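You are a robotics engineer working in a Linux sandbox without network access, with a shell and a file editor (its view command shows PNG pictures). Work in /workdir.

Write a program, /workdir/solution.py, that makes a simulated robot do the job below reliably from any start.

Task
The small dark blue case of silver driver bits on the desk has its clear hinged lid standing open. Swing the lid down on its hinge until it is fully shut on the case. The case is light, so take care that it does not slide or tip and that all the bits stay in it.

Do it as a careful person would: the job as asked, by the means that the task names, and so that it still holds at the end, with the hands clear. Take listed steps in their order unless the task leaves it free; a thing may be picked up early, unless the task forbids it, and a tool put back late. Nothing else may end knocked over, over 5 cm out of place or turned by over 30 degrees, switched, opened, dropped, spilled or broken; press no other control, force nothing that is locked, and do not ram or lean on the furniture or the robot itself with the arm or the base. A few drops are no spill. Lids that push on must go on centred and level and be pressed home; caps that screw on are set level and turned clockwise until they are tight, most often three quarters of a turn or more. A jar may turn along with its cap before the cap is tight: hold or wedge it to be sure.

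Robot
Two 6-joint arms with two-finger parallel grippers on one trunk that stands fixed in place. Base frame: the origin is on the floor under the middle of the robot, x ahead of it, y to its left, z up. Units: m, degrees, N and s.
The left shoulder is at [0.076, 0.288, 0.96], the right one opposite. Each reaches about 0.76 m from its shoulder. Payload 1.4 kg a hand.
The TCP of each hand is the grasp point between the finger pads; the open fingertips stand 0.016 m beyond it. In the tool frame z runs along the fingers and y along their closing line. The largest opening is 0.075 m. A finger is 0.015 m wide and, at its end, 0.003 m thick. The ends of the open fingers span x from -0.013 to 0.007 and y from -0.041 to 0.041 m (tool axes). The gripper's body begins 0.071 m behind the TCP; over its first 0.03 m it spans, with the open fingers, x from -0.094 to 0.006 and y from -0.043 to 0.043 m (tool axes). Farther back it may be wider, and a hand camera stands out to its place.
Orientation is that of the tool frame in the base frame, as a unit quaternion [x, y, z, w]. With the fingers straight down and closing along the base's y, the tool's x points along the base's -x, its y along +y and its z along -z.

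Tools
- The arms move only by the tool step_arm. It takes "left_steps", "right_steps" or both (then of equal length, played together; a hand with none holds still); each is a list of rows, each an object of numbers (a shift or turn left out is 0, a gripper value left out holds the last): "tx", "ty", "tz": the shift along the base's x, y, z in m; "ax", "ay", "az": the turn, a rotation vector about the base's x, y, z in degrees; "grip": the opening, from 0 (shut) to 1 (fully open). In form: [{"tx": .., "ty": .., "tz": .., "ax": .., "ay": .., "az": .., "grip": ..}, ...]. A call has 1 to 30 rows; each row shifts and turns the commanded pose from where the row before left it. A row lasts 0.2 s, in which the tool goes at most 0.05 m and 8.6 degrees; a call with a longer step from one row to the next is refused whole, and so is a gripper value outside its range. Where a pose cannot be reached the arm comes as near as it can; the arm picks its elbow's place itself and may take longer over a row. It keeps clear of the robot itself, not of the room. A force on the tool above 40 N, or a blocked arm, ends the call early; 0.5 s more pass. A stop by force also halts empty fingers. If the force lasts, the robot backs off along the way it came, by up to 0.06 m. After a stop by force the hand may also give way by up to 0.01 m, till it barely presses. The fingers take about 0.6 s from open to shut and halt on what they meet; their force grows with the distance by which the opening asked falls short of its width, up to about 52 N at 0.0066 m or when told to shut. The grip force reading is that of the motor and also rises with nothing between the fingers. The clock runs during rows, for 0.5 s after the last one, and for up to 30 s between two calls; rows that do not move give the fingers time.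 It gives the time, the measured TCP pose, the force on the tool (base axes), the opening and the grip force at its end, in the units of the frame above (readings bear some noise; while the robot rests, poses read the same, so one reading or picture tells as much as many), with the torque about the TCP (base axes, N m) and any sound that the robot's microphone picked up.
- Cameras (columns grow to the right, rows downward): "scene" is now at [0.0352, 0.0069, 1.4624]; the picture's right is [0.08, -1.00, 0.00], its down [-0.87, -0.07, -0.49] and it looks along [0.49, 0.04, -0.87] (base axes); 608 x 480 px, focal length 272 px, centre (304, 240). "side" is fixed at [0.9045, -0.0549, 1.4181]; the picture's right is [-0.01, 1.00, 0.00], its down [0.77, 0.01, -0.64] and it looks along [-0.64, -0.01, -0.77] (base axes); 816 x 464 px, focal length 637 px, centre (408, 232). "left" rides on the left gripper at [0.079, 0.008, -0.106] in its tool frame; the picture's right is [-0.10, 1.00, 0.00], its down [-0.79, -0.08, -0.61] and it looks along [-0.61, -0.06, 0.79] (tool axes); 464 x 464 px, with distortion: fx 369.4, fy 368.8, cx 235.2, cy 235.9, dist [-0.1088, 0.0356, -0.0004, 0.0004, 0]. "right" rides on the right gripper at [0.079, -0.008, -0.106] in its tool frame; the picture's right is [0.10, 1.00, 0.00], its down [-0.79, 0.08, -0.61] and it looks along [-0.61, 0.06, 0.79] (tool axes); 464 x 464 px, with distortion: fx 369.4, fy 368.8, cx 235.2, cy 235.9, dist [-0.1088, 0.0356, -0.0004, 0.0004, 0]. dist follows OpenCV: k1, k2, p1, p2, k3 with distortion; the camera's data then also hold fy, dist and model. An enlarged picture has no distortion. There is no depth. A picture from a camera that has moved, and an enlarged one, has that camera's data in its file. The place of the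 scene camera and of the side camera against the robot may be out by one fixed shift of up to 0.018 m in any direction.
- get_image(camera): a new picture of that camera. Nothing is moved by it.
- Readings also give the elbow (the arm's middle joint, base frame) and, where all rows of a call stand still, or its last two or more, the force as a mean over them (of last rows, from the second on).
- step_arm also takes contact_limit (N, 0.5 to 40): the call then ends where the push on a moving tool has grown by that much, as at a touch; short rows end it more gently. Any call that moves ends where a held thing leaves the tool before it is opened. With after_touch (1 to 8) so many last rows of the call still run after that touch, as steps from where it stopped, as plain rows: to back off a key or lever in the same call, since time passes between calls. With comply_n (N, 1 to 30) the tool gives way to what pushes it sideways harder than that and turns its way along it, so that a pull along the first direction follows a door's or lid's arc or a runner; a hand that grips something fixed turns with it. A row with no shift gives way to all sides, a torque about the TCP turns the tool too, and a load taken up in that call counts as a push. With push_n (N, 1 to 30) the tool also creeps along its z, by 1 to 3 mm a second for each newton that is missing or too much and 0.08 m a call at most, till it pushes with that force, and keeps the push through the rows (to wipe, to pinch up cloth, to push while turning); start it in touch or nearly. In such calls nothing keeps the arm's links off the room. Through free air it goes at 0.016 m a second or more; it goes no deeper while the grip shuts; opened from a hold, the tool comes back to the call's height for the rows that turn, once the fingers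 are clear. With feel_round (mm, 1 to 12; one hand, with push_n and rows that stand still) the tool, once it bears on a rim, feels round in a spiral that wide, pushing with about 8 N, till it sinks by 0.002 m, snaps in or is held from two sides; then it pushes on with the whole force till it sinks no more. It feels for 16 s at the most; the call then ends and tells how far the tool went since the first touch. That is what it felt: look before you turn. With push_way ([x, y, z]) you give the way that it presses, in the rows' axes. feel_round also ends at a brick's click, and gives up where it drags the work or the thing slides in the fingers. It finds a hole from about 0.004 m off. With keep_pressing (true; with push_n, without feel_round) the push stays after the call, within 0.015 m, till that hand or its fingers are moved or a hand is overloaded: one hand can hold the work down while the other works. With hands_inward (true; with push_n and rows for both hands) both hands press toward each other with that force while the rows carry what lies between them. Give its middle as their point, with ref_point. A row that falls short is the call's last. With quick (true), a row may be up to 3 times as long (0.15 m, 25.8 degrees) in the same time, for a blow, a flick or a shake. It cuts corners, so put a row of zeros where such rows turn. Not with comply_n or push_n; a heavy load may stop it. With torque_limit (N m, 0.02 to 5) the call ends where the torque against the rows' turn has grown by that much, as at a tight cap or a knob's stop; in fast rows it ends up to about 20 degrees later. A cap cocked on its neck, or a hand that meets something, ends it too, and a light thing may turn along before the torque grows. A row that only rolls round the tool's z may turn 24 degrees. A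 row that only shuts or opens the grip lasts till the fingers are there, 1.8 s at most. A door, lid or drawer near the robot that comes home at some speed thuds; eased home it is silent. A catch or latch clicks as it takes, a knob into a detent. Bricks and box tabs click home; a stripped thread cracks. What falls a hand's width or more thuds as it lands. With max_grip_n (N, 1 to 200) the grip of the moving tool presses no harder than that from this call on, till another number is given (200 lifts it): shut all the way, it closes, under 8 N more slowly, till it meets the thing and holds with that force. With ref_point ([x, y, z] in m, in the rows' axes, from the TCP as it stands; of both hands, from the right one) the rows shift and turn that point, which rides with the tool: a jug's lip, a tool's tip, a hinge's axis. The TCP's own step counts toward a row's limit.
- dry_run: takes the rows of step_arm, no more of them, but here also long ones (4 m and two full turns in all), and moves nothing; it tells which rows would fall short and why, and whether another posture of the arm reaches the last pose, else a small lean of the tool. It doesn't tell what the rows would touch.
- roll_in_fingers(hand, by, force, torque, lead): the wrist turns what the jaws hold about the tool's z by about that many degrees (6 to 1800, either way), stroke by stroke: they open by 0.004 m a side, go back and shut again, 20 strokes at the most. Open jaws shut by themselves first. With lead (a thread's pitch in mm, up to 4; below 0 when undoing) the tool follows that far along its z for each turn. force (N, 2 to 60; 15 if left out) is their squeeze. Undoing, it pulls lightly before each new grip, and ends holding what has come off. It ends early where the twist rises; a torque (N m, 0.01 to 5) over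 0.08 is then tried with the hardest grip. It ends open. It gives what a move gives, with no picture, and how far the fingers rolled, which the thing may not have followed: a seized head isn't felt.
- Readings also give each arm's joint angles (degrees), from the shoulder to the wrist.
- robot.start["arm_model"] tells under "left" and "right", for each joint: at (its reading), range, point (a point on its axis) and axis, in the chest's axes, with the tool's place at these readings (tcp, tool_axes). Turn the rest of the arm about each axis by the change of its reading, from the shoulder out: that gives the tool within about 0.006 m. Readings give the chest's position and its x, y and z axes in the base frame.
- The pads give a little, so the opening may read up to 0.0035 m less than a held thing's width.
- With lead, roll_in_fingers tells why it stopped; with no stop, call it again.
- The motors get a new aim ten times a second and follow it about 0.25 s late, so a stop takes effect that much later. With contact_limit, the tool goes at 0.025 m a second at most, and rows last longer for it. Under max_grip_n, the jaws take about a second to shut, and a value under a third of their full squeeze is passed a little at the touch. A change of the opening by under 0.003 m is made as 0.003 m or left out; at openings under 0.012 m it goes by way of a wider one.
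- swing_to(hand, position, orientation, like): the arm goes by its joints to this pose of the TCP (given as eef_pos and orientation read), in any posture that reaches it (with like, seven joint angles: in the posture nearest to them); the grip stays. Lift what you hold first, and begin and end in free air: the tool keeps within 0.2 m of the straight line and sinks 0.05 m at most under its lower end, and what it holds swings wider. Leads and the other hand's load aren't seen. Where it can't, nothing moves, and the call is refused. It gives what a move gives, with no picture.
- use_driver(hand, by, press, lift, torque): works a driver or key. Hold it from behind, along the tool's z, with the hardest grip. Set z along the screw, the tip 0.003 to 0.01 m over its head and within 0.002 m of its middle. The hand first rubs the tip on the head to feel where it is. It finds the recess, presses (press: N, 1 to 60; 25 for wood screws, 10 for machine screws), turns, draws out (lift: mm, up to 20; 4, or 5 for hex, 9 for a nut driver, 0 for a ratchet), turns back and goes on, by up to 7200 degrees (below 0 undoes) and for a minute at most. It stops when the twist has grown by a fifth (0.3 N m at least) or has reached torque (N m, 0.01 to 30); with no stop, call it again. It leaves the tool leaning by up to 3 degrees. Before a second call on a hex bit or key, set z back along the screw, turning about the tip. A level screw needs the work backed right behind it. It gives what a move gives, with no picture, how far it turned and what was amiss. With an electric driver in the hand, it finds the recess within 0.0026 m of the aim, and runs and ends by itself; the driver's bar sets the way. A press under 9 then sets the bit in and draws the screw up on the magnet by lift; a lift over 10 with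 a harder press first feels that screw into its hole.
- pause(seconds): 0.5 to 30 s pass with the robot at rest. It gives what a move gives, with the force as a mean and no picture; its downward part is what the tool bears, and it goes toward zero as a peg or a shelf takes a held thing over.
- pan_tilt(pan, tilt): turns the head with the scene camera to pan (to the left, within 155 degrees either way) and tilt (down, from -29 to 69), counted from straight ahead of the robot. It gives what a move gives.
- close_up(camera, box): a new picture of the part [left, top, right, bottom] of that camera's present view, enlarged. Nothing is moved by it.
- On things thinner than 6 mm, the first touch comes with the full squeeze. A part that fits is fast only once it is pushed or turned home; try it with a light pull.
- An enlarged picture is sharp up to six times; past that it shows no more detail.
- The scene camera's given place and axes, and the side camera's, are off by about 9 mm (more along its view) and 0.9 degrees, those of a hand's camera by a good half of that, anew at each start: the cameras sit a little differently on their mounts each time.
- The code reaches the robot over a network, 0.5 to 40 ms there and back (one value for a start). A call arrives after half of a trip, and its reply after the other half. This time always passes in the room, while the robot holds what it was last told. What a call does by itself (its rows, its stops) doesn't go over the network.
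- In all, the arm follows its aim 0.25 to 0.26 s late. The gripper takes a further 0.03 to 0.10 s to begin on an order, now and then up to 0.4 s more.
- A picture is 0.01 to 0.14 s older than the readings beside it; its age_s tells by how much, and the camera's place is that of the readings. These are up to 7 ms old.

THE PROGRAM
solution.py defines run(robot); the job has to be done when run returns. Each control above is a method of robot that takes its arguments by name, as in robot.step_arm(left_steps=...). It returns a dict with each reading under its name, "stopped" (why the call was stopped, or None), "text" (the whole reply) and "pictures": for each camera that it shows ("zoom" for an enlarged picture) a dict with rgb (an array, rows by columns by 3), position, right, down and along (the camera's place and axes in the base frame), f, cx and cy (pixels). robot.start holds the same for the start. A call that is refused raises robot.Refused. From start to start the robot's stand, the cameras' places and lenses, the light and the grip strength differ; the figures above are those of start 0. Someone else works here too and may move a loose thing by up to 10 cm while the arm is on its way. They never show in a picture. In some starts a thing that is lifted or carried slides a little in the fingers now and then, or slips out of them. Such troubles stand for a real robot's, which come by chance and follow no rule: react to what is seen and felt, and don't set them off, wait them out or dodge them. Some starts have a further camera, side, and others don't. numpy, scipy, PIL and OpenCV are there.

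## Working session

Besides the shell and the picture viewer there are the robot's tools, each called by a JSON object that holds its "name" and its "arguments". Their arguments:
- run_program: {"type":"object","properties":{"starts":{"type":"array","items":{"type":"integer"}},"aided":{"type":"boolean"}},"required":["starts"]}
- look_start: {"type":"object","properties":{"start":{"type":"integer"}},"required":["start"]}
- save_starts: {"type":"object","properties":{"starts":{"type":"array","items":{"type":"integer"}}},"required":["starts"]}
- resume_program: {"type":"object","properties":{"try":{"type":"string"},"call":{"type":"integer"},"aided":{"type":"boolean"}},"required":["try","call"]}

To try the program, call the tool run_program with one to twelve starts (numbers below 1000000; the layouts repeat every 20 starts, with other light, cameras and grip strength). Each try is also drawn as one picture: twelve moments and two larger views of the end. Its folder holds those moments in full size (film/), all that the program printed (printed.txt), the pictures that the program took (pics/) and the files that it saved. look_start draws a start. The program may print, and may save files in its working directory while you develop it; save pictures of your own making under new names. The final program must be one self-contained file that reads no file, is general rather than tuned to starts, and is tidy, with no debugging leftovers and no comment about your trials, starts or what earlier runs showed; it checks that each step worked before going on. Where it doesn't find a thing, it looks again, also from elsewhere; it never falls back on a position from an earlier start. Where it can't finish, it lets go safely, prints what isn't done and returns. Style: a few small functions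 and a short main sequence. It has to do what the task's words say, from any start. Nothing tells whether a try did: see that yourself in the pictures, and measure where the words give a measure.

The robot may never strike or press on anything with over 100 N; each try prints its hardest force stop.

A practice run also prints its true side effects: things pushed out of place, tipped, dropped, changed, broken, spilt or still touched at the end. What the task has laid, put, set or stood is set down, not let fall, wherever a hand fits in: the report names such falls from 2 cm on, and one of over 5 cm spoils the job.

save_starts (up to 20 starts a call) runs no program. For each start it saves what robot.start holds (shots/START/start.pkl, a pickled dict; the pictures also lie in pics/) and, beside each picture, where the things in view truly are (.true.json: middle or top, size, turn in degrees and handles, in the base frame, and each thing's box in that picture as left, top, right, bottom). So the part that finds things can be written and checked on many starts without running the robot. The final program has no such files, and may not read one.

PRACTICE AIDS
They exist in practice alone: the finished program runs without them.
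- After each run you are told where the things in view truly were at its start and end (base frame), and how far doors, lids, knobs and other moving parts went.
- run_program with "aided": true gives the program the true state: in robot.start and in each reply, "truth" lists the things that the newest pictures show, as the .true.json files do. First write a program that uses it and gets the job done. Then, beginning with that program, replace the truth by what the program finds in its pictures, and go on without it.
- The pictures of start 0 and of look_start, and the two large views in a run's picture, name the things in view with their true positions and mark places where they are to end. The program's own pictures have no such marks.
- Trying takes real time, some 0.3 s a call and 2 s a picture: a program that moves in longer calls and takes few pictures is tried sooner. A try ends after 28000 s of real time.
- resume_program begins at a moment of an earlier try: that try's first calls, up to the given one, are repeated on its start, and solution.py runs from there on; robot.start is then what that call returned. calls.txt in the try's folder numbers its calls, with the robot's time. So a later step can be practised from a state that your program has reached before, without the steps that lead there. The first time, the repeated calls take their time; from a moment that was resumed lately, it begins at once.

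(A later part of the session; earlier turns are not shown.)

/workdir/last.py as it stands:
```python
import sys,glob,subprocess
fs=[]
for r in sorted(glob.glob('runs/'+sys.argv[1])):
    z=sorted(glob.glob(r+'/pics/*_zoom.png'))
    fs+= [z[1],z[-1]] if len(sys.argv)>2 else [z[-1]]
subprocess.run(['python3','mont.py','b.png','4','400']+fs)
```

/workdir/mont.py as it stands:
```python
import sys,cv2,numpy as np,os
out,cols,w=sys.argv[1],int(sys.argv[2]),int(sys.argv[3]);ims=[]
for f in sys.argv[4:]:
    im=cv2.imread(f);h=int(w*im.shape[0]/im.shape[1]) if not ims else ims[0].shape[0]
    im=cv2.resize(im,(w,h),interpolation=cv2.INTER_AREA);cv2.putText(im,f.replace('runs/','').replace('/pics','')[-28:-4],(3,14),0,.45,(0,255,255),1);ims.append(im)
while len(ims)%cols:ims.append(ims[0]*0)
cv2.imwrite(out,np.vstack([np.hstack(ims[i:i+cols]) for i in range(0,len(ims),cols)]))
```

{"name": "run_program", "arguments": {"starts": [101,102,103,104,105,106,107,108,109,110,111,112]}}

```text
start 101: the program ran to its end; ended at 43 s after 32 calls; force stops 0; side effects: none; picture: runs/011_start101/film.png
truly, at the start (base frame, m): driver bit case lid middle [0.581, 0.038, 0.808], turned to 75.0 degrees (shut 0.0, open 100.0); purple cordless drill chuck middle [0.498, -0.287, 0.943], turned to -0.0 degrees (shut 0.0, open 360.0); heat shrink sleeve middle [0.503, 0.163, 0.752], turned -114.0 degrees; heat shrink sleeve middle [0.523, 0.166, 0.752], turned -118.0 degrees; heat shrink sleeve middle [0.495, 0.233, 0.752], turned -88.0 degrees; size one driver bit middle [0.541, 0.079, 0.756], turned 13.0 degrees; size two driver bit middle [0.546, 0.069, 0.756], turned 14.0 degrees; heat shrink sleeve middle [0.515, 0.236, 0.752], turned -92.0 degrees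; heat shrink sleeve middle [0.543, 0.169, 0.752], turned -122.0 degrees; size three driver bit middle [0.55, 0.059, 0.756], turned 15.0 degrees; size four driver bit middle [0.549, 0.047, 0.756], turned 13.0 degrees; black tape roll middle [0.564, -0.186, 0.765], turned 180.0 degrees; size five driver bit middle [0.554, 0.037, 0.756], turned 14.0 degrees; driver bit case middle [0.555, 0.032, 0.76], turned -76.0 degrees; size six driver bit middle [0.558, 0.027, 0.756], turned 15.0 degrees; heat shrink sleeve middle [0.535, 0.239, 0.752], turned -96.0 degrees
truly, at the end (base frame, m): driver bit case lid middle [0.556, 0.033, 0.772], turned to -0.0 degrees (shut 0.0, open 100.0); purple cordless drill chuck middle [0.498, -0.287, 0.943], turned to -0.0 degrees (shut 0.0, open 360.0); purple cordless drill trigger middle [0.504, -0.354, 0.901], slid to -0.0 (shut 0.0, open 0.008); purple cordless drill middle [0.505, -0.372, 0.883], turned -175.0 degrees; heat shrink sleeve middle [0.495, 0.233, 0.752], turned -88.0 degrees; drill battery pack middle [0.505, -0.369, 0.772], turned -175.0 degrees; heat shrink sleeve middle [0.515, 0.236, 0.752], turned -92.0 degrees; heat shrink sleeve middle [0.503, 0.163, 0.752], turned -114.0 degrees; heat shrink sleeve middle [0.535, 0.239, 0.752], turned -96.0 degrees; heat shrink sleeve middle [0.523, 0.166, 0.752], turned -118.0 degrees; black storage tote middle [0.55, 0.445, 0.835], turned -177.0 degrees; heat shrink sleeve middle [0.555, 0.242, 0.752], turned -100.0 degrees; heat shrink sleeve middle [0.543, 0.169, 0.752], turned -122.0 degrees; black tape roll middle [0.564, -0.186, 0.765], turned 180.0 degrees; heat shrink sleeve middle [0.575, 0.245, 0.752], turned -104.0 degrees; heat shrink sleeve middle [0.563, 0.172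, 0.752], turned -126.0 degrees
truly, parts that move: driver bit case lid turns from 0 (shut) to 100 (open) degrees: 75 at the start, -0 to 75 on the way, -0 at the end; purple cordless drill chuck turns from 0 (shut) to 360 (open) degrees: -0 at the start, -0 to -0 on the way, -0 at the end; purple cordless drill trigger slides from 0 (shut) to 8 (open) mm: -0 at the start, -0 to -0 on the way, -0 at the end
The lid is shut.

start 102: the program ran to its end; ended at 44 s after 36 calls; force stops 0; side effects: none; picture: runs/011_start102/film.png
truly, at the start (base frame, m): driver bit case lid middle [0.581, -0.012, 0.808], turned to 75.0 degrees (shut 0.0, open 100.0); purple cordless drill chuck middle [0.498, -0.337, 0.943], turned to -0.0 degrees (shut 0.0, open 360.0); purple cordless drill trigger middle [0.504, -0.404, 0.901], slid to -0.0 (shut 0.0, open 0.008); heat shrink sleeve middle [0.495, 0.183, 0.752], turned -88.0 degrees; heat shrink sleeve middle [0.503, 0.113, 0.752], turned -114.0 degrees; black tape roll middle [0.564, -0.236, 0.765], turned 180.0 degrees; heat shrink sleeve middle [0.515, 0.186, 0.752], turned -92.0 degrees; heat shrink sleeve middle [0.523, 0.116, 0.752], turned -118.0 degrees; purple cordless drill middle [0.505, -0.422, 0.883], turned -175.0 degrees; size ten driver bit middle [0.565, -0.066, 0.756], turned 13.0 degrees; size nine driver bit middle [0.566, -0.055, 0.756], turned 15.0 degrees; size eight driver bit middle [0.562, -0.045, 0.756], turned 14.0 degrees; size seven driver bit middle [0.557, -0.035, 0.756], turned 13.0 degrees; size six driver bit middle [0.558, -0.023, 0.756], turned 15.0 degrees; heat shrink sleeve middle [0.535, 0.189, 0.752], turned -96.0 degrees; heat shrink sleeve middle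 [0.543, 0.119, 0.752], turned -122.0 degrees
truly, at the end (base frame, m): driver bit case lid middle [0.554, -0.018, 0.772], turned to -0.0 degrees (shut 0.0, open 100.0); purple cordless drill chuck middle [0.498, -0.337, 0.943], turned to -0.0 degrees (shut 0.0, open 360.0); purple cordless drill trigger middle [0.504, -0.404, 0.901], slid to -0.0 (shut 0.0, open 0.008); purple cordless drill middle [0.505, -0.422, 0.883], turned -175.0 degrees; heat shrink sleeve middle [0.495, 0.183, 0.752], turned -88.0 degrees; heat shrink sleeve middle [0.515, 0.186, 0.752], turned -92.0 degrees; black storage tote middle [0.55, 0.395, 0.835], turned -177.0 degrees; drill battery pack middle [0.505, -0.419, 0.772], turned -175.0 degrees; heat shrink sleeve middle [0.535, 0.189, 0.752], turned -96.0 degrees; heat shrink sleeve middle [0.503, 0.113, 0.752], turned -114.0 degrees; black tape roll middle [0.564, -0.236, 0.765], turned 180.0 degrees; heat shrink sleeve middle [0.555, 0.192, 0.752], turned -100.0 degrees; heat shrink sleeve middle [0.523, 0.116, 0.752], turned -118.0 degrees; steel drive cage middle [0.55, 0.395, 0.774], turned -175.0 degrees; heat shrink sleeve middle [0.543, 0.119, 0.752], turned -122.0 degrees; heat shrink sleeve middle [0.575, 0.195, 0.752], turned -104.0 degrees
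truly, parts that move: driver bit case lid turns from 0 (shut) to 100 (open) degrees: 75 at the start, -0 to 75 on the way, -0 at the end; purple cordless drill chuck turns from 0 (shut) to 360 (open) degrees: -0 at the start, -0 to -0 on the way, -0 at the end; purple cordless drill trigger slides from 0 (shut) to 8 (open) mm: -0 at the start, -0 to -0 on the way, -0 at the end
The lid is shut.

start 103: the program ran to its end; ended at 44 s after 40 calls; force stops 0; side effects: none; picture: runs/011_start103/film.png
truly, at the start (base frame, m): driver bit case lid middle [0.631, -0.012, 0.808], turned to 75.0 degrees (shut 0.0, open 100.0); purple cordless drill chuck middle [0.548, -0.337, 0.943], turned to -0.0 degrees (shut 0.0, open 360.0); purple cordless drill trigger middle [0.554, -0.404, 0.901], slid to -0.0 (shut 0.0, open 0.008); black tape roll middle [0.614, -0.236, 0.765], turned 180.0 degrees; size ten driver bit middle [0.615, -0.066, 0.756], turned 13.0 degrees; size seven driver bit middle [0.607, -0.035, 0.756], turned 13.0 degrees; size eight driver bit middle [0.612, -0.045, 0.756], turned 14.0 degrees; size nine driver bit middle [0.616, -0.055, 0.756], turned 15.0 degrees; size four driver bit middle [0.599, -0.003, 0.756], turned 13.0 degrees; size five driver bit middle [0.604, -0.013, 0.756], turned 14.0 degrees; size six driver bit middle [0.608, -0.023, 0.756], turned 15.0 degrees; driver bit case middle [0.605, -0.018, 0.76], turned -76.0 degrees; size three driver bit middle [0.6, 0.009, 0.756], turned 15.0 degrees; size two driver bit middle [0.596, 0.019, 0.756], turned 14.0 degrees; size one driver bit middle [0.591, 0.029, 0.756], turned 13.0 degrees; purple cordless drill middle [0.555, -0.422, 0.883], turned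 -175.0 degrees
truly, at the end (base frame, m): driver bit case lid middle [0.604, -0.018, 0.772], turned to -0.0 degrees (shut 0.0, open 100.0); purple cordless drill chuck middle [0.548, -0.337, 0.943], turned to -0.0 degrees (shut 0.0, open 360.0); purple cordless drill trigger middle [0.554, -0.404, 0.901], slid to -0.0 (shut 0.0, open 0.008); purple cordless drill direction switch middle [0.557, -0.444, 0.975], turned to 20.0 degrees (shut -20.0, open 20.0); purple cordless drill middle [0.555, -0.422, 0.883], turned -175.0 degrees; heat shrink sleeve middle [0.545, 0.183, 0.752], turned -88.0 degrees; drill battery pack middle [0.555, -0.419, 0.772], turned -175.0 degrees; heat shrink sleeve middle [0.565, 0.186, 0.752], turned -92.0 degrees; black storage tote middle [0.6, 0.395, 0.835], turned -177.0 degrees; heat shrink sleeve middle [0.553, 0.113, 0.752], turned -114.0 degrees; heat shrink sleeve middle [0.585, 0.189, 0.752], turned -96.0 degrees; black tape roll middle [0.614, -0.236, 0.765], turned 180.0 degrees; heat shrink sleeve middle [0.573, 0.116, 0.752], turned -118.0 degrees; steel drive cage middle [0.6, 0.395, 0.774], turned -175.0 degrees; heat shrink sleeve middle [0.605, 0.192, 0.752], turned -100.0 degrees; heat shrink sleeve middle [0.593, 0.119, 0.752], turned -122.0 degrees
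truly, parts that move: driver bit case lid turns from 0 (shut) to 100 (open) degrees: 75 at the start, -0 to 75 on the way, -0 at the end; purple cordless drill chuck turns from 0 (shut) to 360 (open) degrees: -0 at the start, -0 to -0 on the way, -0 at the end; purple cordless drill trigger slides from 0 (shut) to 8 (open) mm: -0 at the start, -0 to -0 on the way, -0 at the end; purple cordless drill direction switch turns from -20 (shut) to 20 (open) degrees: 20 at the start, 20 to 20 on the way, 20 at the end; telephone star key slides from 0 (shut) to 3 (open) mm: -0 at the start, -0 to -0 on the way, -0 at the end; telephone seven key slides from 0 (shut) to 3 (open) mm: -0 at the start, -0 to -0 on the way, -0 at the end; telephone four key slides from 0 (shut) to 3 (open) mm: -0 at the start, -0 to -0 on the way, -0 at the end
The lid is shut.

start 104: the program ran to its end; ended at 42 s after 34 calls; force stops 0; side effects: none; picture: runs/011_start104/film.png
truly, at the start (base frame, m): driver bit case lid middle [0.631, -0.062, 0.808], turned to 75.0 degrees (shut 0.0, open 100.0); purple cordless drill chuck middle [0.548, -0.387, 0.943], turned to -0.0 degrees (shut 0.0, open 360.0); purple cordless drill trigger middle [0.554, -0.454, 0.901], slid to -0.0 (shut 0.0, open 0.008); black tape roll middle [0.614, -0.286, 0.765], turned 180.0 degrees; size ten driver bit middle [0.615, -0.116, 0.756], turned 13.0 degrees; size seven driver bit middle [0.607, -0.085, 0.756], turned 13.0 degrees; size eight driver bit middle [0.612, -0.095, 0.756], turned 14.0 degrees; size nine driver bit middle [0.616, -0.105, 0.756], turned 15.0 degrees; size six driver bit middle [0.608, -0.073, 0.756], turned 15.0 degrees; size five driver bit middle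 [0.604, -0.063, 0.756], turned 14.0 degrees; size four driver bit middle [0.599, -0.053, 0.756], turned 13.0 degrees; driver bit case middle [0.605, -0.068, 0.76], turned -76.0 degrees; purple cordless drill middle [0.555, -0.472, 0.883], turned -175.0 degrees; size three driver bit middle [0.6, -0.041, 0.756], turned 15.0 degrees; size two driver bit middle [0.596, -0.031, 0.756], turned 14.0 degrees; size one driver bit middle [0.591, -0.021, 0.756], turned 13.0 degrees
truly, at the end (base frame, m): driver bit case lid middle [0.608, -0.067, 0.772], turned to -0.0 degrees (shut 0.0, open 100.0); purple cordless drill chuck middle [0.548, -0.387, 0.943], turned to -0.0 degrees (shut 0.0, open 360.0); purple cordless drill trigger middle [0.554, -0.454, 0.901], slid to -0.0 (shut 0.0, open 0.008); purple cordless drill direction switch middle [0.557, -0.494, 0.975], turned to 20.0 degrees (shut -20.0, open 20.0); purple cordless drill middle [0.555, -0.472, 0.883], turned -175.0 degrees; black storage tote middle [0.6, 0.345, 0.835], turned -177.0 degrees; heat shrink sleeve middle [0.545, 0.133, 0.752], turned -88.0 degrees; handset cord middle [0.446, 0.619, 0.947]; heat shrink sleeve middle [0.565, 0.136, 0.752], turned -92.0 degrees; telephone one key middle [0.552, 0.542, 1.085], slid to -0.0 (shut 0.0, open 0.003); steel drive cage middle [0.6, 0.345, 0.774], turned -175.0 degrees; drill battery pack middle [0.555, -0.469, 0.772], turned -175.0 degrees; black tape roll middle [0.614, -0.286, 0.765], turned 180.0 degrees; heat shrink sleeve middle [0.585, 0.139, 0.752], turned -96.0 degrees; telephone five key middle [0.58, 0.542, 1.059], slid to -0.0 (shut 0.0, open 0.003); heat shrink sleeve middle [0.553, 0.063, 0.752], turned -114.0 degrees
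truly, parts that move: driver bit case lid turns from 0 (shut) to 100 (open) degrees: 75 at the start, -0 to 75 on the way, -0 at the end; purple cordless drill chuck turns from 0 (shut) to 360 (open) degrees: -0 at the start, -0 to -0 on the way, -0 at the end; purple cordless drill trigger slides from 0 (shut) to 8 (open) mm: -0 at the start, -0 to -0 on the way, -0 at the end; purple cordless drill direction switch turns from -20 (shut) to 20 (open) degrees: 20 at the start, 20 to 20 on the way, 20 at the end; telephone one key slides from 0 (shut) to 3 (open) mm: -0 at the start, -0 to -0 on the way, -0 at the end; telephone five key slides from 0 (shut) to 3 (open) mm: -0 at the start, -0 to -0 on the way, -0 at the end
The lid is shut.

start 105: the program ran to its end; ended at 41 s after 32 calls; force stops 0; side effects: none; picture: runs/011_start105/film.png
truly, at the start (base frame, m): driver bit case lid middle [0.581, 0.038, 0.808], turned to 75.0 degrees (shut 0.0, open 100.0); purple cordless drill chuck middle [0.498, -0.287, 0.943], turned to -0.0 degrees (shut 0.0, open 360.0); heat shrink sleeve middle [0.503, 0.163, 0.752], turned -114.0 degrees; heat shrink sleeve middle [0.495, 0.233, 0.752], turned -88.0 degrees; heat shrink sleeve middle [0.523, 0.166, 0.752], turned -118.0 degrees; purple cordless drill trigger middle [0.504, -0.354, 0.901], slid to -0.0 (shut 0.0, open 0.008); heat shrink sleeve middle [0.515, 0.236, 0.752], turned -92.0 degrees; size one driver bit middle [0.541, 0.079, 0.756], turned 13.0 degrees; heat shrink sleeve middle [0.543, 0.169, 0.752], turned -122.0 degrees; size two driver bit middle [0.546, 0.069, 0.756], turned 14.0 degrees; black tape roll middle [0.564, -0.186, 0.765], turned 180.0 degrees;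 purple cordless drill middle [0.505, -0.372, 0.883], turned -175.0 degrees; size three driver bit middle [0.55, 0.059, 0.756], turned 15.0 degrees; heat shrink sleeve middle [0.535, 0.239, 0.752], turned -96.0 degrees; size four driver bit middle [0.549, 0.047, 0.756], turned 13.0 degrees; heat shrink sleeve middle [0.563, 0.172, 0.752], turned -126.0 degrees
truly, at the end (base frame, m): driver bit case lid middle [0.555, 0.032, 0.772], turned to -0.0 degrees (shut 0.0, open 100.0); purple cordless drill chuck middle [0.498, -0.287, 0.943], turned to -0.0 degrees (shut 0.0, open 360.0); purple cordless drill trigger middle [0.504, -0.354, 0.901], slid to -0.0 (shut 0.0, open 0.008); purple cordless drill direction switch middle [0.507, -0.394, 0.975], turned to 20.0 degrees (shut -20.0, open 20.0); purple cordless drill middle [0.505, -0.372, 0.883], turned -175.0 degrees; heat shrink sleeve middle [0.495, 0.233, 0.752], turned -88.0 degrees; drill battery pack middle [0.505, -0.369, 0.772], turned -175.0 degrees; heat shrink sleeve middle [0.515, 0.236, 0.752], turned -92.0 degrees; heat shrink sleeve middle [0.503, 0.163, 0.752], turned -114.0 degrees; heat shrink sleeve middle [0.535, 0.239, 0.752], turned -96.0 degrees; heat shrink sleeve middle [0.523, 0.166, 0.752], turned -118.0 degrees; black storage tote middle [0.55, 0.445, 0.835], turned -177.0 degrees; heat shrink sleeve middle [0.555, 0.242, 0.752], turned -100.0 degrees; heat shrink sleeve middle [0.543, 0.169, 0.752], turned -122.0 degrees; black tape roll middle [0.564, -0.186, 0.765], turned 180.0 degrees; heat shrink sleeve middle [0.575, 0.245, 0.752], turned -104.0 degrees
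truly, parts that move: driver bit case lid turns from 0 (shut) to 100 (open) degrees: 75 at the start, -0 to 75 on the way, -0 at the end; purple cordless drill chuck turns from 0 (shut) to 360 (open) degrees: -0 at the start, -0 to -0 on the way, -0 at the end; purple cordless drill trigger slides from 0 (shut) to 8 (open) mm: -0 at the start, -0 to -0 on the way, -0 at the end; purple cordless drill direction switch turns from -20 (shut) to 20 (open) degrees: 20 at the start, 20 to 20 on the way, 20 at the end
The lid is shut.

start 106: the program ran to its end; ended at 43 s after 36 calls; force stops 0; side effects: none; picture: runs/011_start106/film.png
truly, at the start (base frame, m): driver bit case lid middle [0.581, -0.012, 0.808], turned to 75.0 degrees (shut 0.0, open 100.0); purple cordless drill chuck middle [0.498, -0.337, 0.943], turned to -0.0 degrees (shut 0.0, open 360.0); heat shrink sleeve middle [0.495, 0.183, 0.752], turned -88.0 degrees; heat shrink sleeve middle [0.503, 0.113, 0.752], turned -114.0 degrees; heat shrink sleeve middle [0.515, 0.186, 0.752], turned -92.0 degrees; heat shrink sleeve middle [0.523, 0.116, 0.752], turned -118.0 degrees; heat shrink sleeve middle [0.535, 0.189, 0.752], turned -96.0 degrees; heat shrink sleeve middle [0.543, 0.119, 0.752], turned -122.0 degrees; heat shrink sleeve middle [0.555, 0.192, 0.752], turned -100.0 degrees; size one driver bit middle [0.541, 0.029, 0.756], turned 13.0 degrees; heat shrink sleeve middle [0.563, 0.122, 0.752], turned -126.0 degrees; black test lead middle [0.572, 0.147, 0.752]; size two driver bit middle [0.546, 0.019, 0.756], turned 14.0 degrees; purple cordless drill trigger middle [0.504, -0.404, 0.901], slid to -0.0 (shut 0.0, open 0.008); heat shrink sleeve middle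 [0.575, 0.195, 0.752], turned -104.0 degrees; size three driver bit middle [0.55, 0.009, 0.756], turned 15.0 degrees
truly, at the end (base frame, m): driver bit case lid middle [0.554, -0.018, 0.772], turned to -0.0 degrees (shut 0.0, open 100.0); purple cordless drill chuck middle [0.498, -0.337, 0.943], turned to -0.0 degrees (shut 0.0, open 360.0); purple cordless drill trigger middle [0.504, -0.404, 0.901], slid to -0.0 (shut 0.0, open 0.008); purple cordless drill middle [0.505, -0.422, 0.883], turned -175.0 degrees; heat shrink sleeve middle [0.495, 0.183, 0.752], turned -88.0 degrees; black storage tote middle [0.55, 0.395, 0.835], turned -177.0 degrees; drill battery pack middle [0.505, -0.419, 0.772], turned -175.0 degrees; heat shrink sleeve middle [0.515, 0.186, 0.752], turned -92.0 degrees; heat shrink sleeve middle [0.535, 0.189, 0.752], turned -96.0 degrees; black tape roll middle [0.564, -0.236, 0.765], turned 180.0 degrees; heat shrink sleeve middle [0.503, 0.113, 0.752], turned -114.0 degrees; steel drive cage middle [0.55, 0.395, 0.774], turned -175.0 degrees; heat shrink sleeve middle [0.555, 0.192, 0.752], turned -100.0 degrees; heat shrink sleeve middle [0.523, 0.116, 0.752], turned -118.0 degrees; heat shrink sleeve middle [0.543, 0.119, 0.752], turned -122.0 degrees; heat shrink sleeve middle [0.575, 0.195, 0.752], turned -104.0 degrees
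truly, parts that move: driver bit case lid turns from 0 (shut) to 100 (open) degrees: 75 at the start, -0 to 75 on the way, -0 at the end; purple cordless drill chuck turns from 0 (shut) to 360 (open) degrees: -0 at the start, -0 to -0 on the way, -0 at the end; purple cordless drill trigger slides from 0 (shut) to 8 (open) mm: -0 at the start, -0 to -0 on the way, -0 at the end
The lid is shut.

start 107: the program ran to its end; ended at 43 s after 36 calls; force stops 0; side effects: none; picture: runs/011_start107/film.png
truly, at the start (base frame, m): driver bit case lid middle [0.631, -0.012, 0.808], turned to 75.0 degrees (shut 0.0, open 100.0); heat shrink sleeve middle [0.545, 0.183, 0.752], turned -88.0 degrees; heat shrink sleeve middle [0.553, 0.113, 0.752], turned -114.0 degrees; heat shrink sleeve middle [0.565, 0.186, 0.752], turned -92.0 degrees; purple cordless drill trigger middle [0.554, -0.404, 0.901], slid to -0.0 (shut 0.0, open 0.008); heat shrink sleeve middle [0.573, 0.116, 0.752], turned -118.0 degrees; heat shrink sleeve middle [0.585, 0.189, 0.752], turned -96.0 degrees; purple cordless drill middle [0.555, -0.422, 0.883], turned -175.0 degrees; heat shrink sleeve middle [0.593, 0.119, 0.752], turned -122.0 degrees; heat shrink sleeve middle [0.605, 0.192, 0.752], turned -100.0 degrees; black tape roll middle [0.614, -0.236, 0.765], turned 180.0 degrees; heat shrink sleeve middle [0.613, 0.122, 0.752], turned -126.0 degrees; black test lead middle [0.622, 0.147, 0.752]; size one driver bit middle [0.591, 0.029, 0.756], turned 13.0 degrees; heat shrink sleeve middle [0.625, 0.195, 0.752], turned -104.0 degrees; size two driver bit middle [0.596, 0.019, 0.756], turned 14.0 degrees
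truly, at the end (base frame, m): driver bit case lid middle [0.604, -0.018, 0.772], turned to -0.0 degrees (shut 0.0, open 100.0); purple cordless drill chuck middle [0.548, -0.337, 0.943], turned to -0.0 degrees (shut 0.0, open 360.0); purple cordless drill middle [0.555, -0.422, 0.883], turned -175.0 degrees; heat shrink sleeve middle [0.545, 0.183, 0.752], turned -88.0 degrees; drill battery pack middle [0.555, -0.419, 0.772], turned -175.0 degrees; heat shrink sleeve middle [0.565, 0.186, 0.752], turned -92.0 degrees; black storage tote middle [0.6, 0.395, 0.835], turned -177.0 degrees; heat shrink sleeve middle [0.553, 0.113, 0.752], turned -114.0 degrees; heat shrink sleeve middle [0.585, 0.189, 0.752], turned -96.0 degrees; black tape roll middle [0.614, -0.236, 0.765], turned 180.0 degrees; heat shrink sleeve middle [0.573, 0.116, 0.752], turned -118.0 degrees; heat shrink sleeve middle [0.605, 0.192, 0.752], turned -100.0 degrees; steel drive cage middle [0.6, 0.395, 0.774], turned -175.0 degrees; heat shrink sleeve middle [0.593, 0.119, 0.752], turned -122.0 degrees; heat shrink sleeve middle [0.625, 0.195, 0.752], turned -104.0 degrees; black test lead middle [0.622, 0.147, 0.752]
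truly, parts that move: driver bit case lid turns from 0 (shut) to 100 (open) degrees: 75 at the start, -0 to 75 on the way, -0 at the end; purple cordless drill trigger slides from 0 (shut) to 8 (open) mm: -0 at the start, -0 to -0 on the way, -0 at the end; telephone star key slides from 0 (shut) to 3 (open) mm: -0 at the start, -0 to -0 on the way, -0 at the end; purple cordless drill chuck turns from 0 (shut) to 360 (open) degrees: -0 at the start, -0 to -0 on the way, -0 at the end
The lid is shut.

start 108: the program ran to its end; ended at 43 s after 35 calls; force stops 0; side effects: none; picture: runs/011_start108/film.png
truly, at the start (base frame, m): driver bit case lid middle [0.631, -0.062, 0.808], turned to 75.0 degrees (shut 0.0, open 100.0); purple cordless drill chuck middle [0.548, -0.387, 0.943], turned to -0.0 degrees (shut 0.0, open 360.0); heat shrink sleeve middle [0.545, 0.133, 0.752], turned -88.0 degrees; heat shrink sleeve middle [0.553, 0.063, 0.752], turned -114.0 degrees; heat shrink sleeve middle [0.565, 0.136, 0.752], turned -92.0 degrees; heat shrink sleeve middle [0.573, 0.066, 0.752], turned -118.0 degrees; size ten driver bit middle [0.615, -0.116, 0.756], turned 13.0 degrees; heat shrink sleeve middle [0.585, 0.139, 0.752], turned -96.0 degrees; size seven driver bit middle [0.607, -0.085, 0.756], turned 13.0 degrees; size eight driver bit middle [0.612, -0.095, 0.756], turned 14.0 degrees; black tape roll middle [0.614, -0.286, 0.765], turned 180.0 degrees; purple cordless drill trigger middle [0.554, -0.454, 0.901], slid to -0.0 (shut 0.0, open 0.008); size nine driver bit middle [0.616, -0.105, 0.756], turned 15.0 degrees; size five driver bit middle [0.604, -0.063, 0.756], turned 14.0 degrees; size six driver bit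 middle [0.608, -0.073, 0.756], turned 15.0 degrees; size four driver bit middle [0.599, -0.053, 0.756], turned 13.0 degrees
truly, at the end (base frame, m): driver bit case lid middle [0.604, -0.068, 0.772], turned to -0.0 degrees (shut 0.0, open 100.0); purple cordless drill chuck middle [0.548, -0.387, 0.943], turned to -0.0 degrees (shut 0.0, open 360.0); purple cordless drill trigger middle [0.554, -0.454, 0.901], slid to -0.0 (shut 0.0, open 0.008); purple cordless drill middle [0.555, -0.472, 0.883], turned -175.0 degrees; black storage tote middle [0.6, 0.345, 0.835], turned -177.0 degrees; heat shrink sleeve middle [0.545, 0.133, 0.752], turned -88.0 degrees; handset cord middle [0.446, 0.619, 0.947]; heat shrink sleeve middle [0.565, 0.136, 0.752], turned -92.0 degrees; telephone one key middle [0.552, 0.542, 1.085], slid to -0.0 (shut 0.0, open 0.003); steel drive cage middle [0.6, 0.345, 0.774], turned -175.0 degrees; black tape roll middle [0.614, -0.286, 0.765], turned 180.0 degrees; drill battery pack middle [0.555, -0.469, 0.772], turned -175.0 degrees; heat shrink sleeve middle [0.585, 0.139, 0.752], turned -96.0 degrees; telephone five key middle [0.58, 0.542, 1.059], slid to -0.0 (shut 0.0, open 0.003); heat shrink sleeve middle [0.553, 0.063, 0.752], turned -114.0 degrees; telephone two key middle [0.58, 0.542, 1.085], slid to -0.0 (shut 0.0, open 0.003)
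truly, parts that move: driver bit case lid turns from 0 (shut) to 100 (open) degrees: 75 at the start, -0 to 75 on the way, -0 at the end; purple cordless drill chuck turns from 0 (shut) to 360 (open) degrees: -0 at the start, -0 to -0 on the way, -0 at the end; purple cordless drill trigger slides from 0 (shut) to 8 (open) mm: -0 at the start, -0 to -0 on the way, -0 at the end; telephone star key slides from 0 (shut) to 3 (open) mm: -0 at the start, -0 to -0 on the way, -0 at the end; telephone seven key slides from 0 (shut) to 3 (open) mm: -0 at the start, -0 to -0 on the way, -0 at the end; telephone four key slides from 0 (shut) to 3 (open) mm: -0 at the start, -0 to -0 on the way, -0 at the end; telephone one key slides from 0 (shut) to 3 (open) mm: -0 at the start, -0 to -0 on the way, -0 at the end; telephone zero key slides from 0 (shut) to 3 (open) mm: -0 at the start, -0 to -0 on the way, -0 at the end
The lid is shut.

start 109: the program ran to its end; ended at 43 s after 32 calls; force stops 0; side effects: none; picture: runs/011_start109/film.png
truly, at the start (base frame, m): driver bit case lid middle [0.581, 0.038, 0.808], turned to 75.0 degrees (shut 0.0, open 100.0); purple cordless drill chuck middle [0.498, -0.287, 0.943], turned to -0.0 degrees (shut 0.0, open 360.0); purple cordless drill trigger middle [0.504, -0.354, 0.901], slid to -0.0 (shut 0.0, open 0.008); black tape roll middle [0.564, -0.186, 0.765], turned 180.0 degrees; heat shrink sleeve middle [0.503, 0.163, 0.752], turned -114.0 degrees; purple cordless drill middle [0.505, -0.372, 0.883], turned -175.0 degrees; size ten driver bit middle [0.565, -0.016, 0.756], turned 13.0 degrees; size eight driver bit middle [0.562, 0.005, 0.756], turned 14.0 degrees; size nine driver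 bit middle [0.566, -0.005, 0.756], turned 15.0 degrees; size seven driver bit middle [0.557, 0.015, 0.756], turned 13.0 degrees; heat shrink sleeve middle [0.495, 0.233, 0.752], turned -88.0 degrees; heat shrink sleeve middle [0.523, 0.166, 0.752], turned -118.0 degrees; size six driver bit middle [0.558, 0.027, 0.756], turned 15.0 degrees; size five driver bit middle [0.554, 0.037, 0.756], turned 14.0 degrees; driver bit case middle [0.555, 0.032, 0.76], turned -76.0 degrees; size four driver bit middle [0.549, 0.047, 0.756], turned 13.0 degrees
truly, at the end (base frame, m): driver bit case lid middle [0.554, 0.032, 0.772], turned to -0.0 degrees (shut 0.0, open 100.0); purple cordless drill chuck middle [0.498, -0.287, 0.943], turned to -0.0 degrees (shut 0.0, open 360.0); purple cordless drill trigger middle [0.504, -0.354, 0.901], slid to -0.0 (shut 0.0, open 0.008); purple cordless drill middle [0.505, -0.372, 0.883], turned -175.0 degrees; heat shrink sleeve middle [0.495, 0.233, 0.752], turned -88.0 degrees; drill battery pack middle [0.505, -0.369, 0.772], turned -175.0 degrees; heat shrink sleeve middle [0.515, 0.236, 0.752], turned -92.0 degrees; heat shrink sleeve middle [0.503, 0.163, 0.752], turned -114.0 degrees; heat shrink sleeve middle [0.535, 0.239, 0.752], turned -96.0 degrees; heat shrink sleeve middle [0.523, 0.166, 0.752], turned -118.0 degrees; heat shrink sleeve middle [0.555, 0.242, 0.752], turned -100.0 degrees; black storage tote middle [0.55, 0.445, 0.835], turned -177.0 degrees; heat shrink sleeve middle [0.543, 0.169, 0.752], turned -122.0 degrees; black tape roll middle [0.564, -0.186, 0.765], turned 180.0 degrees; heat shrink sleeve middle [0.575, 0.245, 0.752], turned -104.0 degrees; heat shrink sleeve middle [0.563, 0.172, 0.752],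 turned -126.0 degrees
truly, parts that move: driver bit case lid turns from 0 (shut) to 100 (open) degrees: 75 at the start, -0 to 75 on the way, -0 at the end; purple cordless drill chuck turns from 0 (shut) to 360 (open) degrees: -0 at the start, -0 to -0 on the way, -0 at the end; purple cordless drill trigger slides from 0 (shut) to 8 (open) mm: -0 at the start, -0 to -0 on the way, -0 at the end
The lid is shut.

start 110: the program ran to its end; ended at 44 s after 36 calls; force stops 0; side effects: none; picture: runs/011_start110/film.png
truly, at the start (base frame, m): driver bit case lid middle [0.581, -0.012, 0.808], turned to 75.0 degrees (shut 0.0, open 100.0); purple cordless drill chuck middle [0.498, -0.337, 0.943], turned to -0.0 degrees (shut 0.0, open 360.0); heat shrink sleeve middle [0.503, 0.113, 0.752], turned -114.0 degrees; heat shrink sleeve middle [0.495, 0.183, 0.752], turned -88.0 degrees; purple cordless drill trigger middle [0.504, -0.404, 0.901], slid to -0.0 (shut 0.0, open 0.008); heat shrink sleeve middle [0.523, 0.116, 0.752], turned -118.0 degrees; heat shrink sleeve middle [0.515, 0.186, 0.752], turned -92.0 degrees; black tape roll middle [0.564, -0.236, 0.765], turned 180.0 degrees; heat shrink sleeve middle [0.543, 0.119, 0.752], turned -122.0 degrees; heat shrink sleeve middle [0.535, 0.189, 0.752], turned -96.0 degrees; purple cordless drill middle [0.505, -0.422, 0.883], turned -175.0 degrees; size ten driver bit middle [0.565, -0.066, 0.756], turned 13.0 degrees; size one driver bit middle [0.541, 0.029, 0.756], turned 13.0 degrees; size seven driver bit middle [0.557, -0.035, 0.756], turned 13.0 degrees; size eight driver bit middle [0.562, -0.045, 0.756], turned 14.0 degrees; size nine driver bit middle [0.566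, -0.055, 0.756], turned 15.0 degrees
truly, at the end (base frame, m): driver bit case lid middle [0.557, -0.017, 0.772], turned to -0.0 degrees (shut 0.0, open 100.0); purple cordless drill chuck middle [0.498, -0.337, 0.943], turned to -0.0 degrees (shut 0.0, open 360.0); purple cordless drill trigger middle [0.504, -0.404, 0.901], slid to -0.0 (shut 0.0, open 0.008); purple cordless drill middle [0.505, -0.422, 0.883], turned -175.0 degrees; heat shrink sleeve middle [0.495, 0.183, 0.752], turned -88.0 degrees; black storage tote middle [0.55, 0.395, 0.835], turned -177.0 degrees; drill battery pack middle [0.505, -0.419, 0.772], turned -175.0 degrees; heat shrink sleeve middle [0.515, 0.186, 0.752], turned -92.0 degrees; heat shrink sleeve middle [0.535, 0.189, 0.752], turned -96.0 degrees; heat shrink sleeve middle [0.503, 0.113, 0.752], turned -114.0 degrees; black tape roll middle [0.564, -0.236, 0.765], turned 180.0 degrees; heat shrink sleeve middle [0.555, 0.192, 0.752], turned -100.0 degrees; steel drive cage middle [0.55, 0.395, 0.774], turned -175.0 degrees; heat shrink sleeve middle [0.523, 0.116, 0.752], turned -118.0 degrees; heat shrink sleeve middle [0.543, 0.119, 0.752], turned -122.0 degrees; heat shrink sleeve middle [0.575, 0.195, 0.752], turned -104.0 degrees
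truly, parts that move: driver bit case lid turns from 0 (shut) to 100 (open) degrees: 75 at the start, -0 to 75 on the way, -0 at the end; purple cordless drill chuck turns from 0 (shut) to 360 (open) degrees: -0 at the start, -0 to -0 on the way, -0 at the end; purple cordless drill trigger slides from 0 (shut) to 8 (open) mm: -0 at the start, -0 to -0 on the way, -0 at the end
The lid is shut.

start 111: the program ran to its end; ended at 43 s after 38 calls; force stops 0; side effects: none; picture: runs/011_start111/film.png
truly, at the start (base frame, m): driver bit case lid middle [0.631, -0.012, 0.808], turned to 75.0 degrees (shut 0.0, open 100.0); purple cordless drill chuck middle [0.548, -0.337, 0.943], turned to -0.0 degrees (shut 0.0, open 360.0); purple cordless drill trigger middle [0.554, -0.404, 0.901], slid to -0.0 (shut 0.0, open 0.008); purple cordless drill middle [0.555, -0.422, 0.883], turned -175.0 degrees; purple cordless drill direction switch middle [0.557, -0.444, 0.975], turned to 20.0 degrees (shut -20.0, open 20.0); black tape roll middle [0.614, -0.236, 0.765], turned 180.0 degrees; heat shrink sleeve middle [0.545, 0.183, 0.752], turned -88.0 degrees; heat shrink sleeve middle [0.553, 0.113, 0.752], turned -114.0 degrees; drill battery pack middle [0.555, -0.419, 0.772], turned -175.0 degrees; heat shrink sleeve middle [0.565, 0.186, 0.752], turned -92.0 degrees; heat shrink sleeve middle [0.573, 0.116, 0.752], turned -118.0 degrees; size ten driver bit middle [0.615, -0.066, 0.756], turned 13.0 degrees; size nine driver bit middle [0.616, -0.055, 0.756], turned 15.0 degrees; size eight driver bit middle [0.612, -0.045, 0.756], turned 14.0 degrees; size seven driver bit middle [0.607, -0.035, 0.756], turned 13.0 degrees; heat shrink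 sleeve middle [0.585, 0.189, 0.752], turned -96.0 degrees
truly, at the end (base frame, m): driver bit case lid middle [0.604, -0.018, 0.772], turned to -0.0 degrees (shut 0.0, open 100.0); purple cordless drill chuck middle [0.548, -0.337, 0.943], turned to -0.0 degrees (shut 0.0, open 360.0); purple cordless drill trigger middle [0.554, -0.404, 0.901], slid to -0.0 (shut 0.0, open 0.008); purple cordless drill direction switch middle [0.557, -0.444, 0.975], turned to 20.0 degrees (shut -20.0, open 20.0); purple cordless drill middle [0.555, -0.422, 0.883], turned -175.0 degrees; heat shrink sleeve middle [0.545, 0.183, 0.752], turned -88.0 degrees; drill battery pack middle [0.555, -0.419, 0.772], turned -175.0 degrees; heat shrink sleeve middle [0.565, 0.186, 0.752], turned -92.0 degrees; black storage tote middle [0.6, 0.395, 0.835], turned -177.0 degrees; heat shrink sleeve middle [0.553, 0.113, 0.752], turned -114.0 degrees; heat shrink sleeve middle [0.585, 0.189, 0.752], turned -96.0 degrees; black tape roll middle [0.614, -0.236, 0.765], turned 180.0 degrees; heat shrink sleeve middle [0.573, 0.116, 0.752], turned -118.0 degrees; heat shrink sleeve middle [0.605, 0.192, 0.752], turned -100.0 degrees; steel drive cage middle [0.6, 0.395, 0.774], turned -175.0 degrees; heat shrink sleeve middle [0.593, 0.119, 0.752], turned -122.0 degrees
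truly, parts that move: driver bit case lid turns from 0 (shut) to 100 (open) degrees: 75 at the start, -0 to 75 on the way, -0 at the end; purple cordless drill chuck turns from 0 (shut) to 360 (open) degrees: -0 at the start, -0 to -0 on the way, -0 at the end; purple cordless drill trigger slides from 0 (shut) to 8 (open) mm: -0 at the start, -0 to -0 on the way, -0 at the end; purple cordless drill direction switch turns from -20 (shut) to 20 (open) degrees: 20 at the start, 20 to 20 on the way, 20 at the end
The lid is shut.

start 112: the program ran to its end; ended at 45 s after 37 calls; force stops 0; side effects: none; picture: runs/011_start112/film.png
truly, at the start (base frame, m): driver bit case lid middle [0.581, 0.038, 0.808], turned to 75.0 degrees (shut 0.0, open 100.0); purple cordless drill chuck middle [0.498, -0.287, 0.943], turned to -0.0 degrees (shut 0.0, open 360.0); purple cordless drill trigger middle [0.504, -0.354, 0.901], slid to -0.0 (shut 0.0, open 0.008); purple cordless drill middle [0.505, -0.372, 0.883], turned -175.0 degrees; black tape roll middle [0.564, -0.186, 0.765], turned 180.0 degrees; heat shrink sleeve middle [0.503, 0.163, 0.752], turned -114.0 degrees; size ten driver bit middle [0.565, -0.016, 0.756], turned 13.0 degrees; heat shrink sleeve middle [0.495, 0.233, 0.752], turned -88.0 degrees; size nine driver bit middle [0.566, -0.005, 0.756], turned 15.0 degrees; size eight driver bit middle [0.562, 0.005, 0.756], turned 14.0 degrees; size seven driver bit middle [0.557, 0.015, 0.756], turned 13.0 degrees; drill battery pack middle [0.505, -0.369, 0.772], turned -175.0 degrees; size six driver bit middle [0.558, 0.027, 0.756], turned 15.0 degrees; heat shrink sleeve middle [0.523, 0.166, 0.752], turned -118.0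 degrees; heat shrink sleeve middle [0.515, 0.236, 0.752], turned -92.0 degrees; size five driver bit middle [0.554, 0.037, 0.756], turned 14.0 degrees
truly, at the end (base frame, m): driver bit case lid middle [0.554, 0.032, 0.772], turned to -0.0 degrees (shut 0.0, open 100.0); purple cordless drill chuck middle [0.498, -0.287, 0.943], turned to -0.0 degrees (shut 0.0, open 360.0); purple cordless drill trigger middle [0.504, -0.354, 0.901], slid to -0.0 (shut 0.0, open 0.008); purple cordless drill middle [0.505, -0.372, 0.883], turned -175.0 degrees; heat shrink sleeve middle [0.495, 0.233, 0.752], turned -88.0 degrees; drill battery pack middle [0.505, -0.369, 0.772], turned -175.0 degrees; heat shrink sleeve middle [0.515, 0.236, 0.752], turned -92.0 degrees; heat shrink sleeve middle [0.503, 0.163, 0.752], turned -114.0 degrees; heat shrink sleeve middle [0.535, 0.239, 0.752], turned -96.0 degrees; heat shrink sleeve middle [0.523, 0.166, 0.752], turned -118.0 degrees; black storage tote middle [0.55, 0.445, 0.835], turned -177.0 degrees; heat shrink sleeve middle [0.555, 0.242, 0.752], turned -100.0 degrees; black tape roll middle [0.564, -0.186, 0.765], turned 180.0 degrees; heat shrink sleeve middle [0.543, 0.169, 0.752], turned -122.0 degrees; heat shrink sleeve middle [0.575, 0.245, 0.752], turned -104.0 degrees; heat shrink sleeve middle [0.563, 0.172, 0.752], turned -126.0 degrees
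truly, parts that move: driver bit case lid turns from 0 (shut) to 100 (open) degrees: 75 at the start, -0 to 75 on the way, -0 at the end; purple cordless drill chuck turns from 0 (shut) to 360 (open) degrees: -0 at the start, -0 to -0 on the way, -0 at the end; purple cordless drill trigger slides from 0 (shut) to 8 (open) mm: -0 at the start, -0 to -0 on the way, -0 at the end
The lid is shut.
```

```bash
cd /workdir && python3 last.py '011_*' && for r in runs/011_*; do echo $r $(grep -c -i thud $r/calls.txt) $(grep -c -i thud $r/printed.txt); done; head -c 2500 runs/011_start104/calls.txt; ls runs/011_start104
```

```text
runs/011_start101 0 0
runs/011_start102 0 0
runs/011_start103 0 0
runs/011_start104 0 0
runs/011_start105 0 0
runs/011_start106 0 0
runs/011_start107 0 0
runs/011_start108 0 0
runs/011_start109 0 0
runs/011_start110 0 0
runs/011_start111 0 0
runs/011_start112 0 0
1 1.9 s step_arm
2 4.6 s step_arm
3 5.8 s pan_tilt
4 5.8 s close_up
5 6.2 s dry_run
6 7.9 s step_arm
7 7.9 s dry_run
8 10.4 s step_arm
9 10.5 s close_up
10 10.7 s dry_run
11 11.6 s step_arm
12 11.7 s close_up
13 11.9 s dry_run
14 13.6 s step_arm
15 13.7 s close_up
16 20.2 s step_arm
17 21.5 s step_arm
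18 22.7 s step_arm
19 23.8 s step_arm
20 24.9 s step_arm
21 26.1 s step_arm
22 27.2 s step_arm
23 28.3 s step_arm
24 29.4 s step_arm
25 30.6 s step_arm
26 31.7 s step_arm
27 32.8 s step_arm
28 34.0 s step_arm
29 35.1 s step_arm
30 35.1 s dry_run
31 36.8 s step_arm
32 36.8 s close_up
33 41.2 s step_arm
34 42.1 s step_arm
calls.txt
film
film.png
pics
printed.txt
solution.py
```

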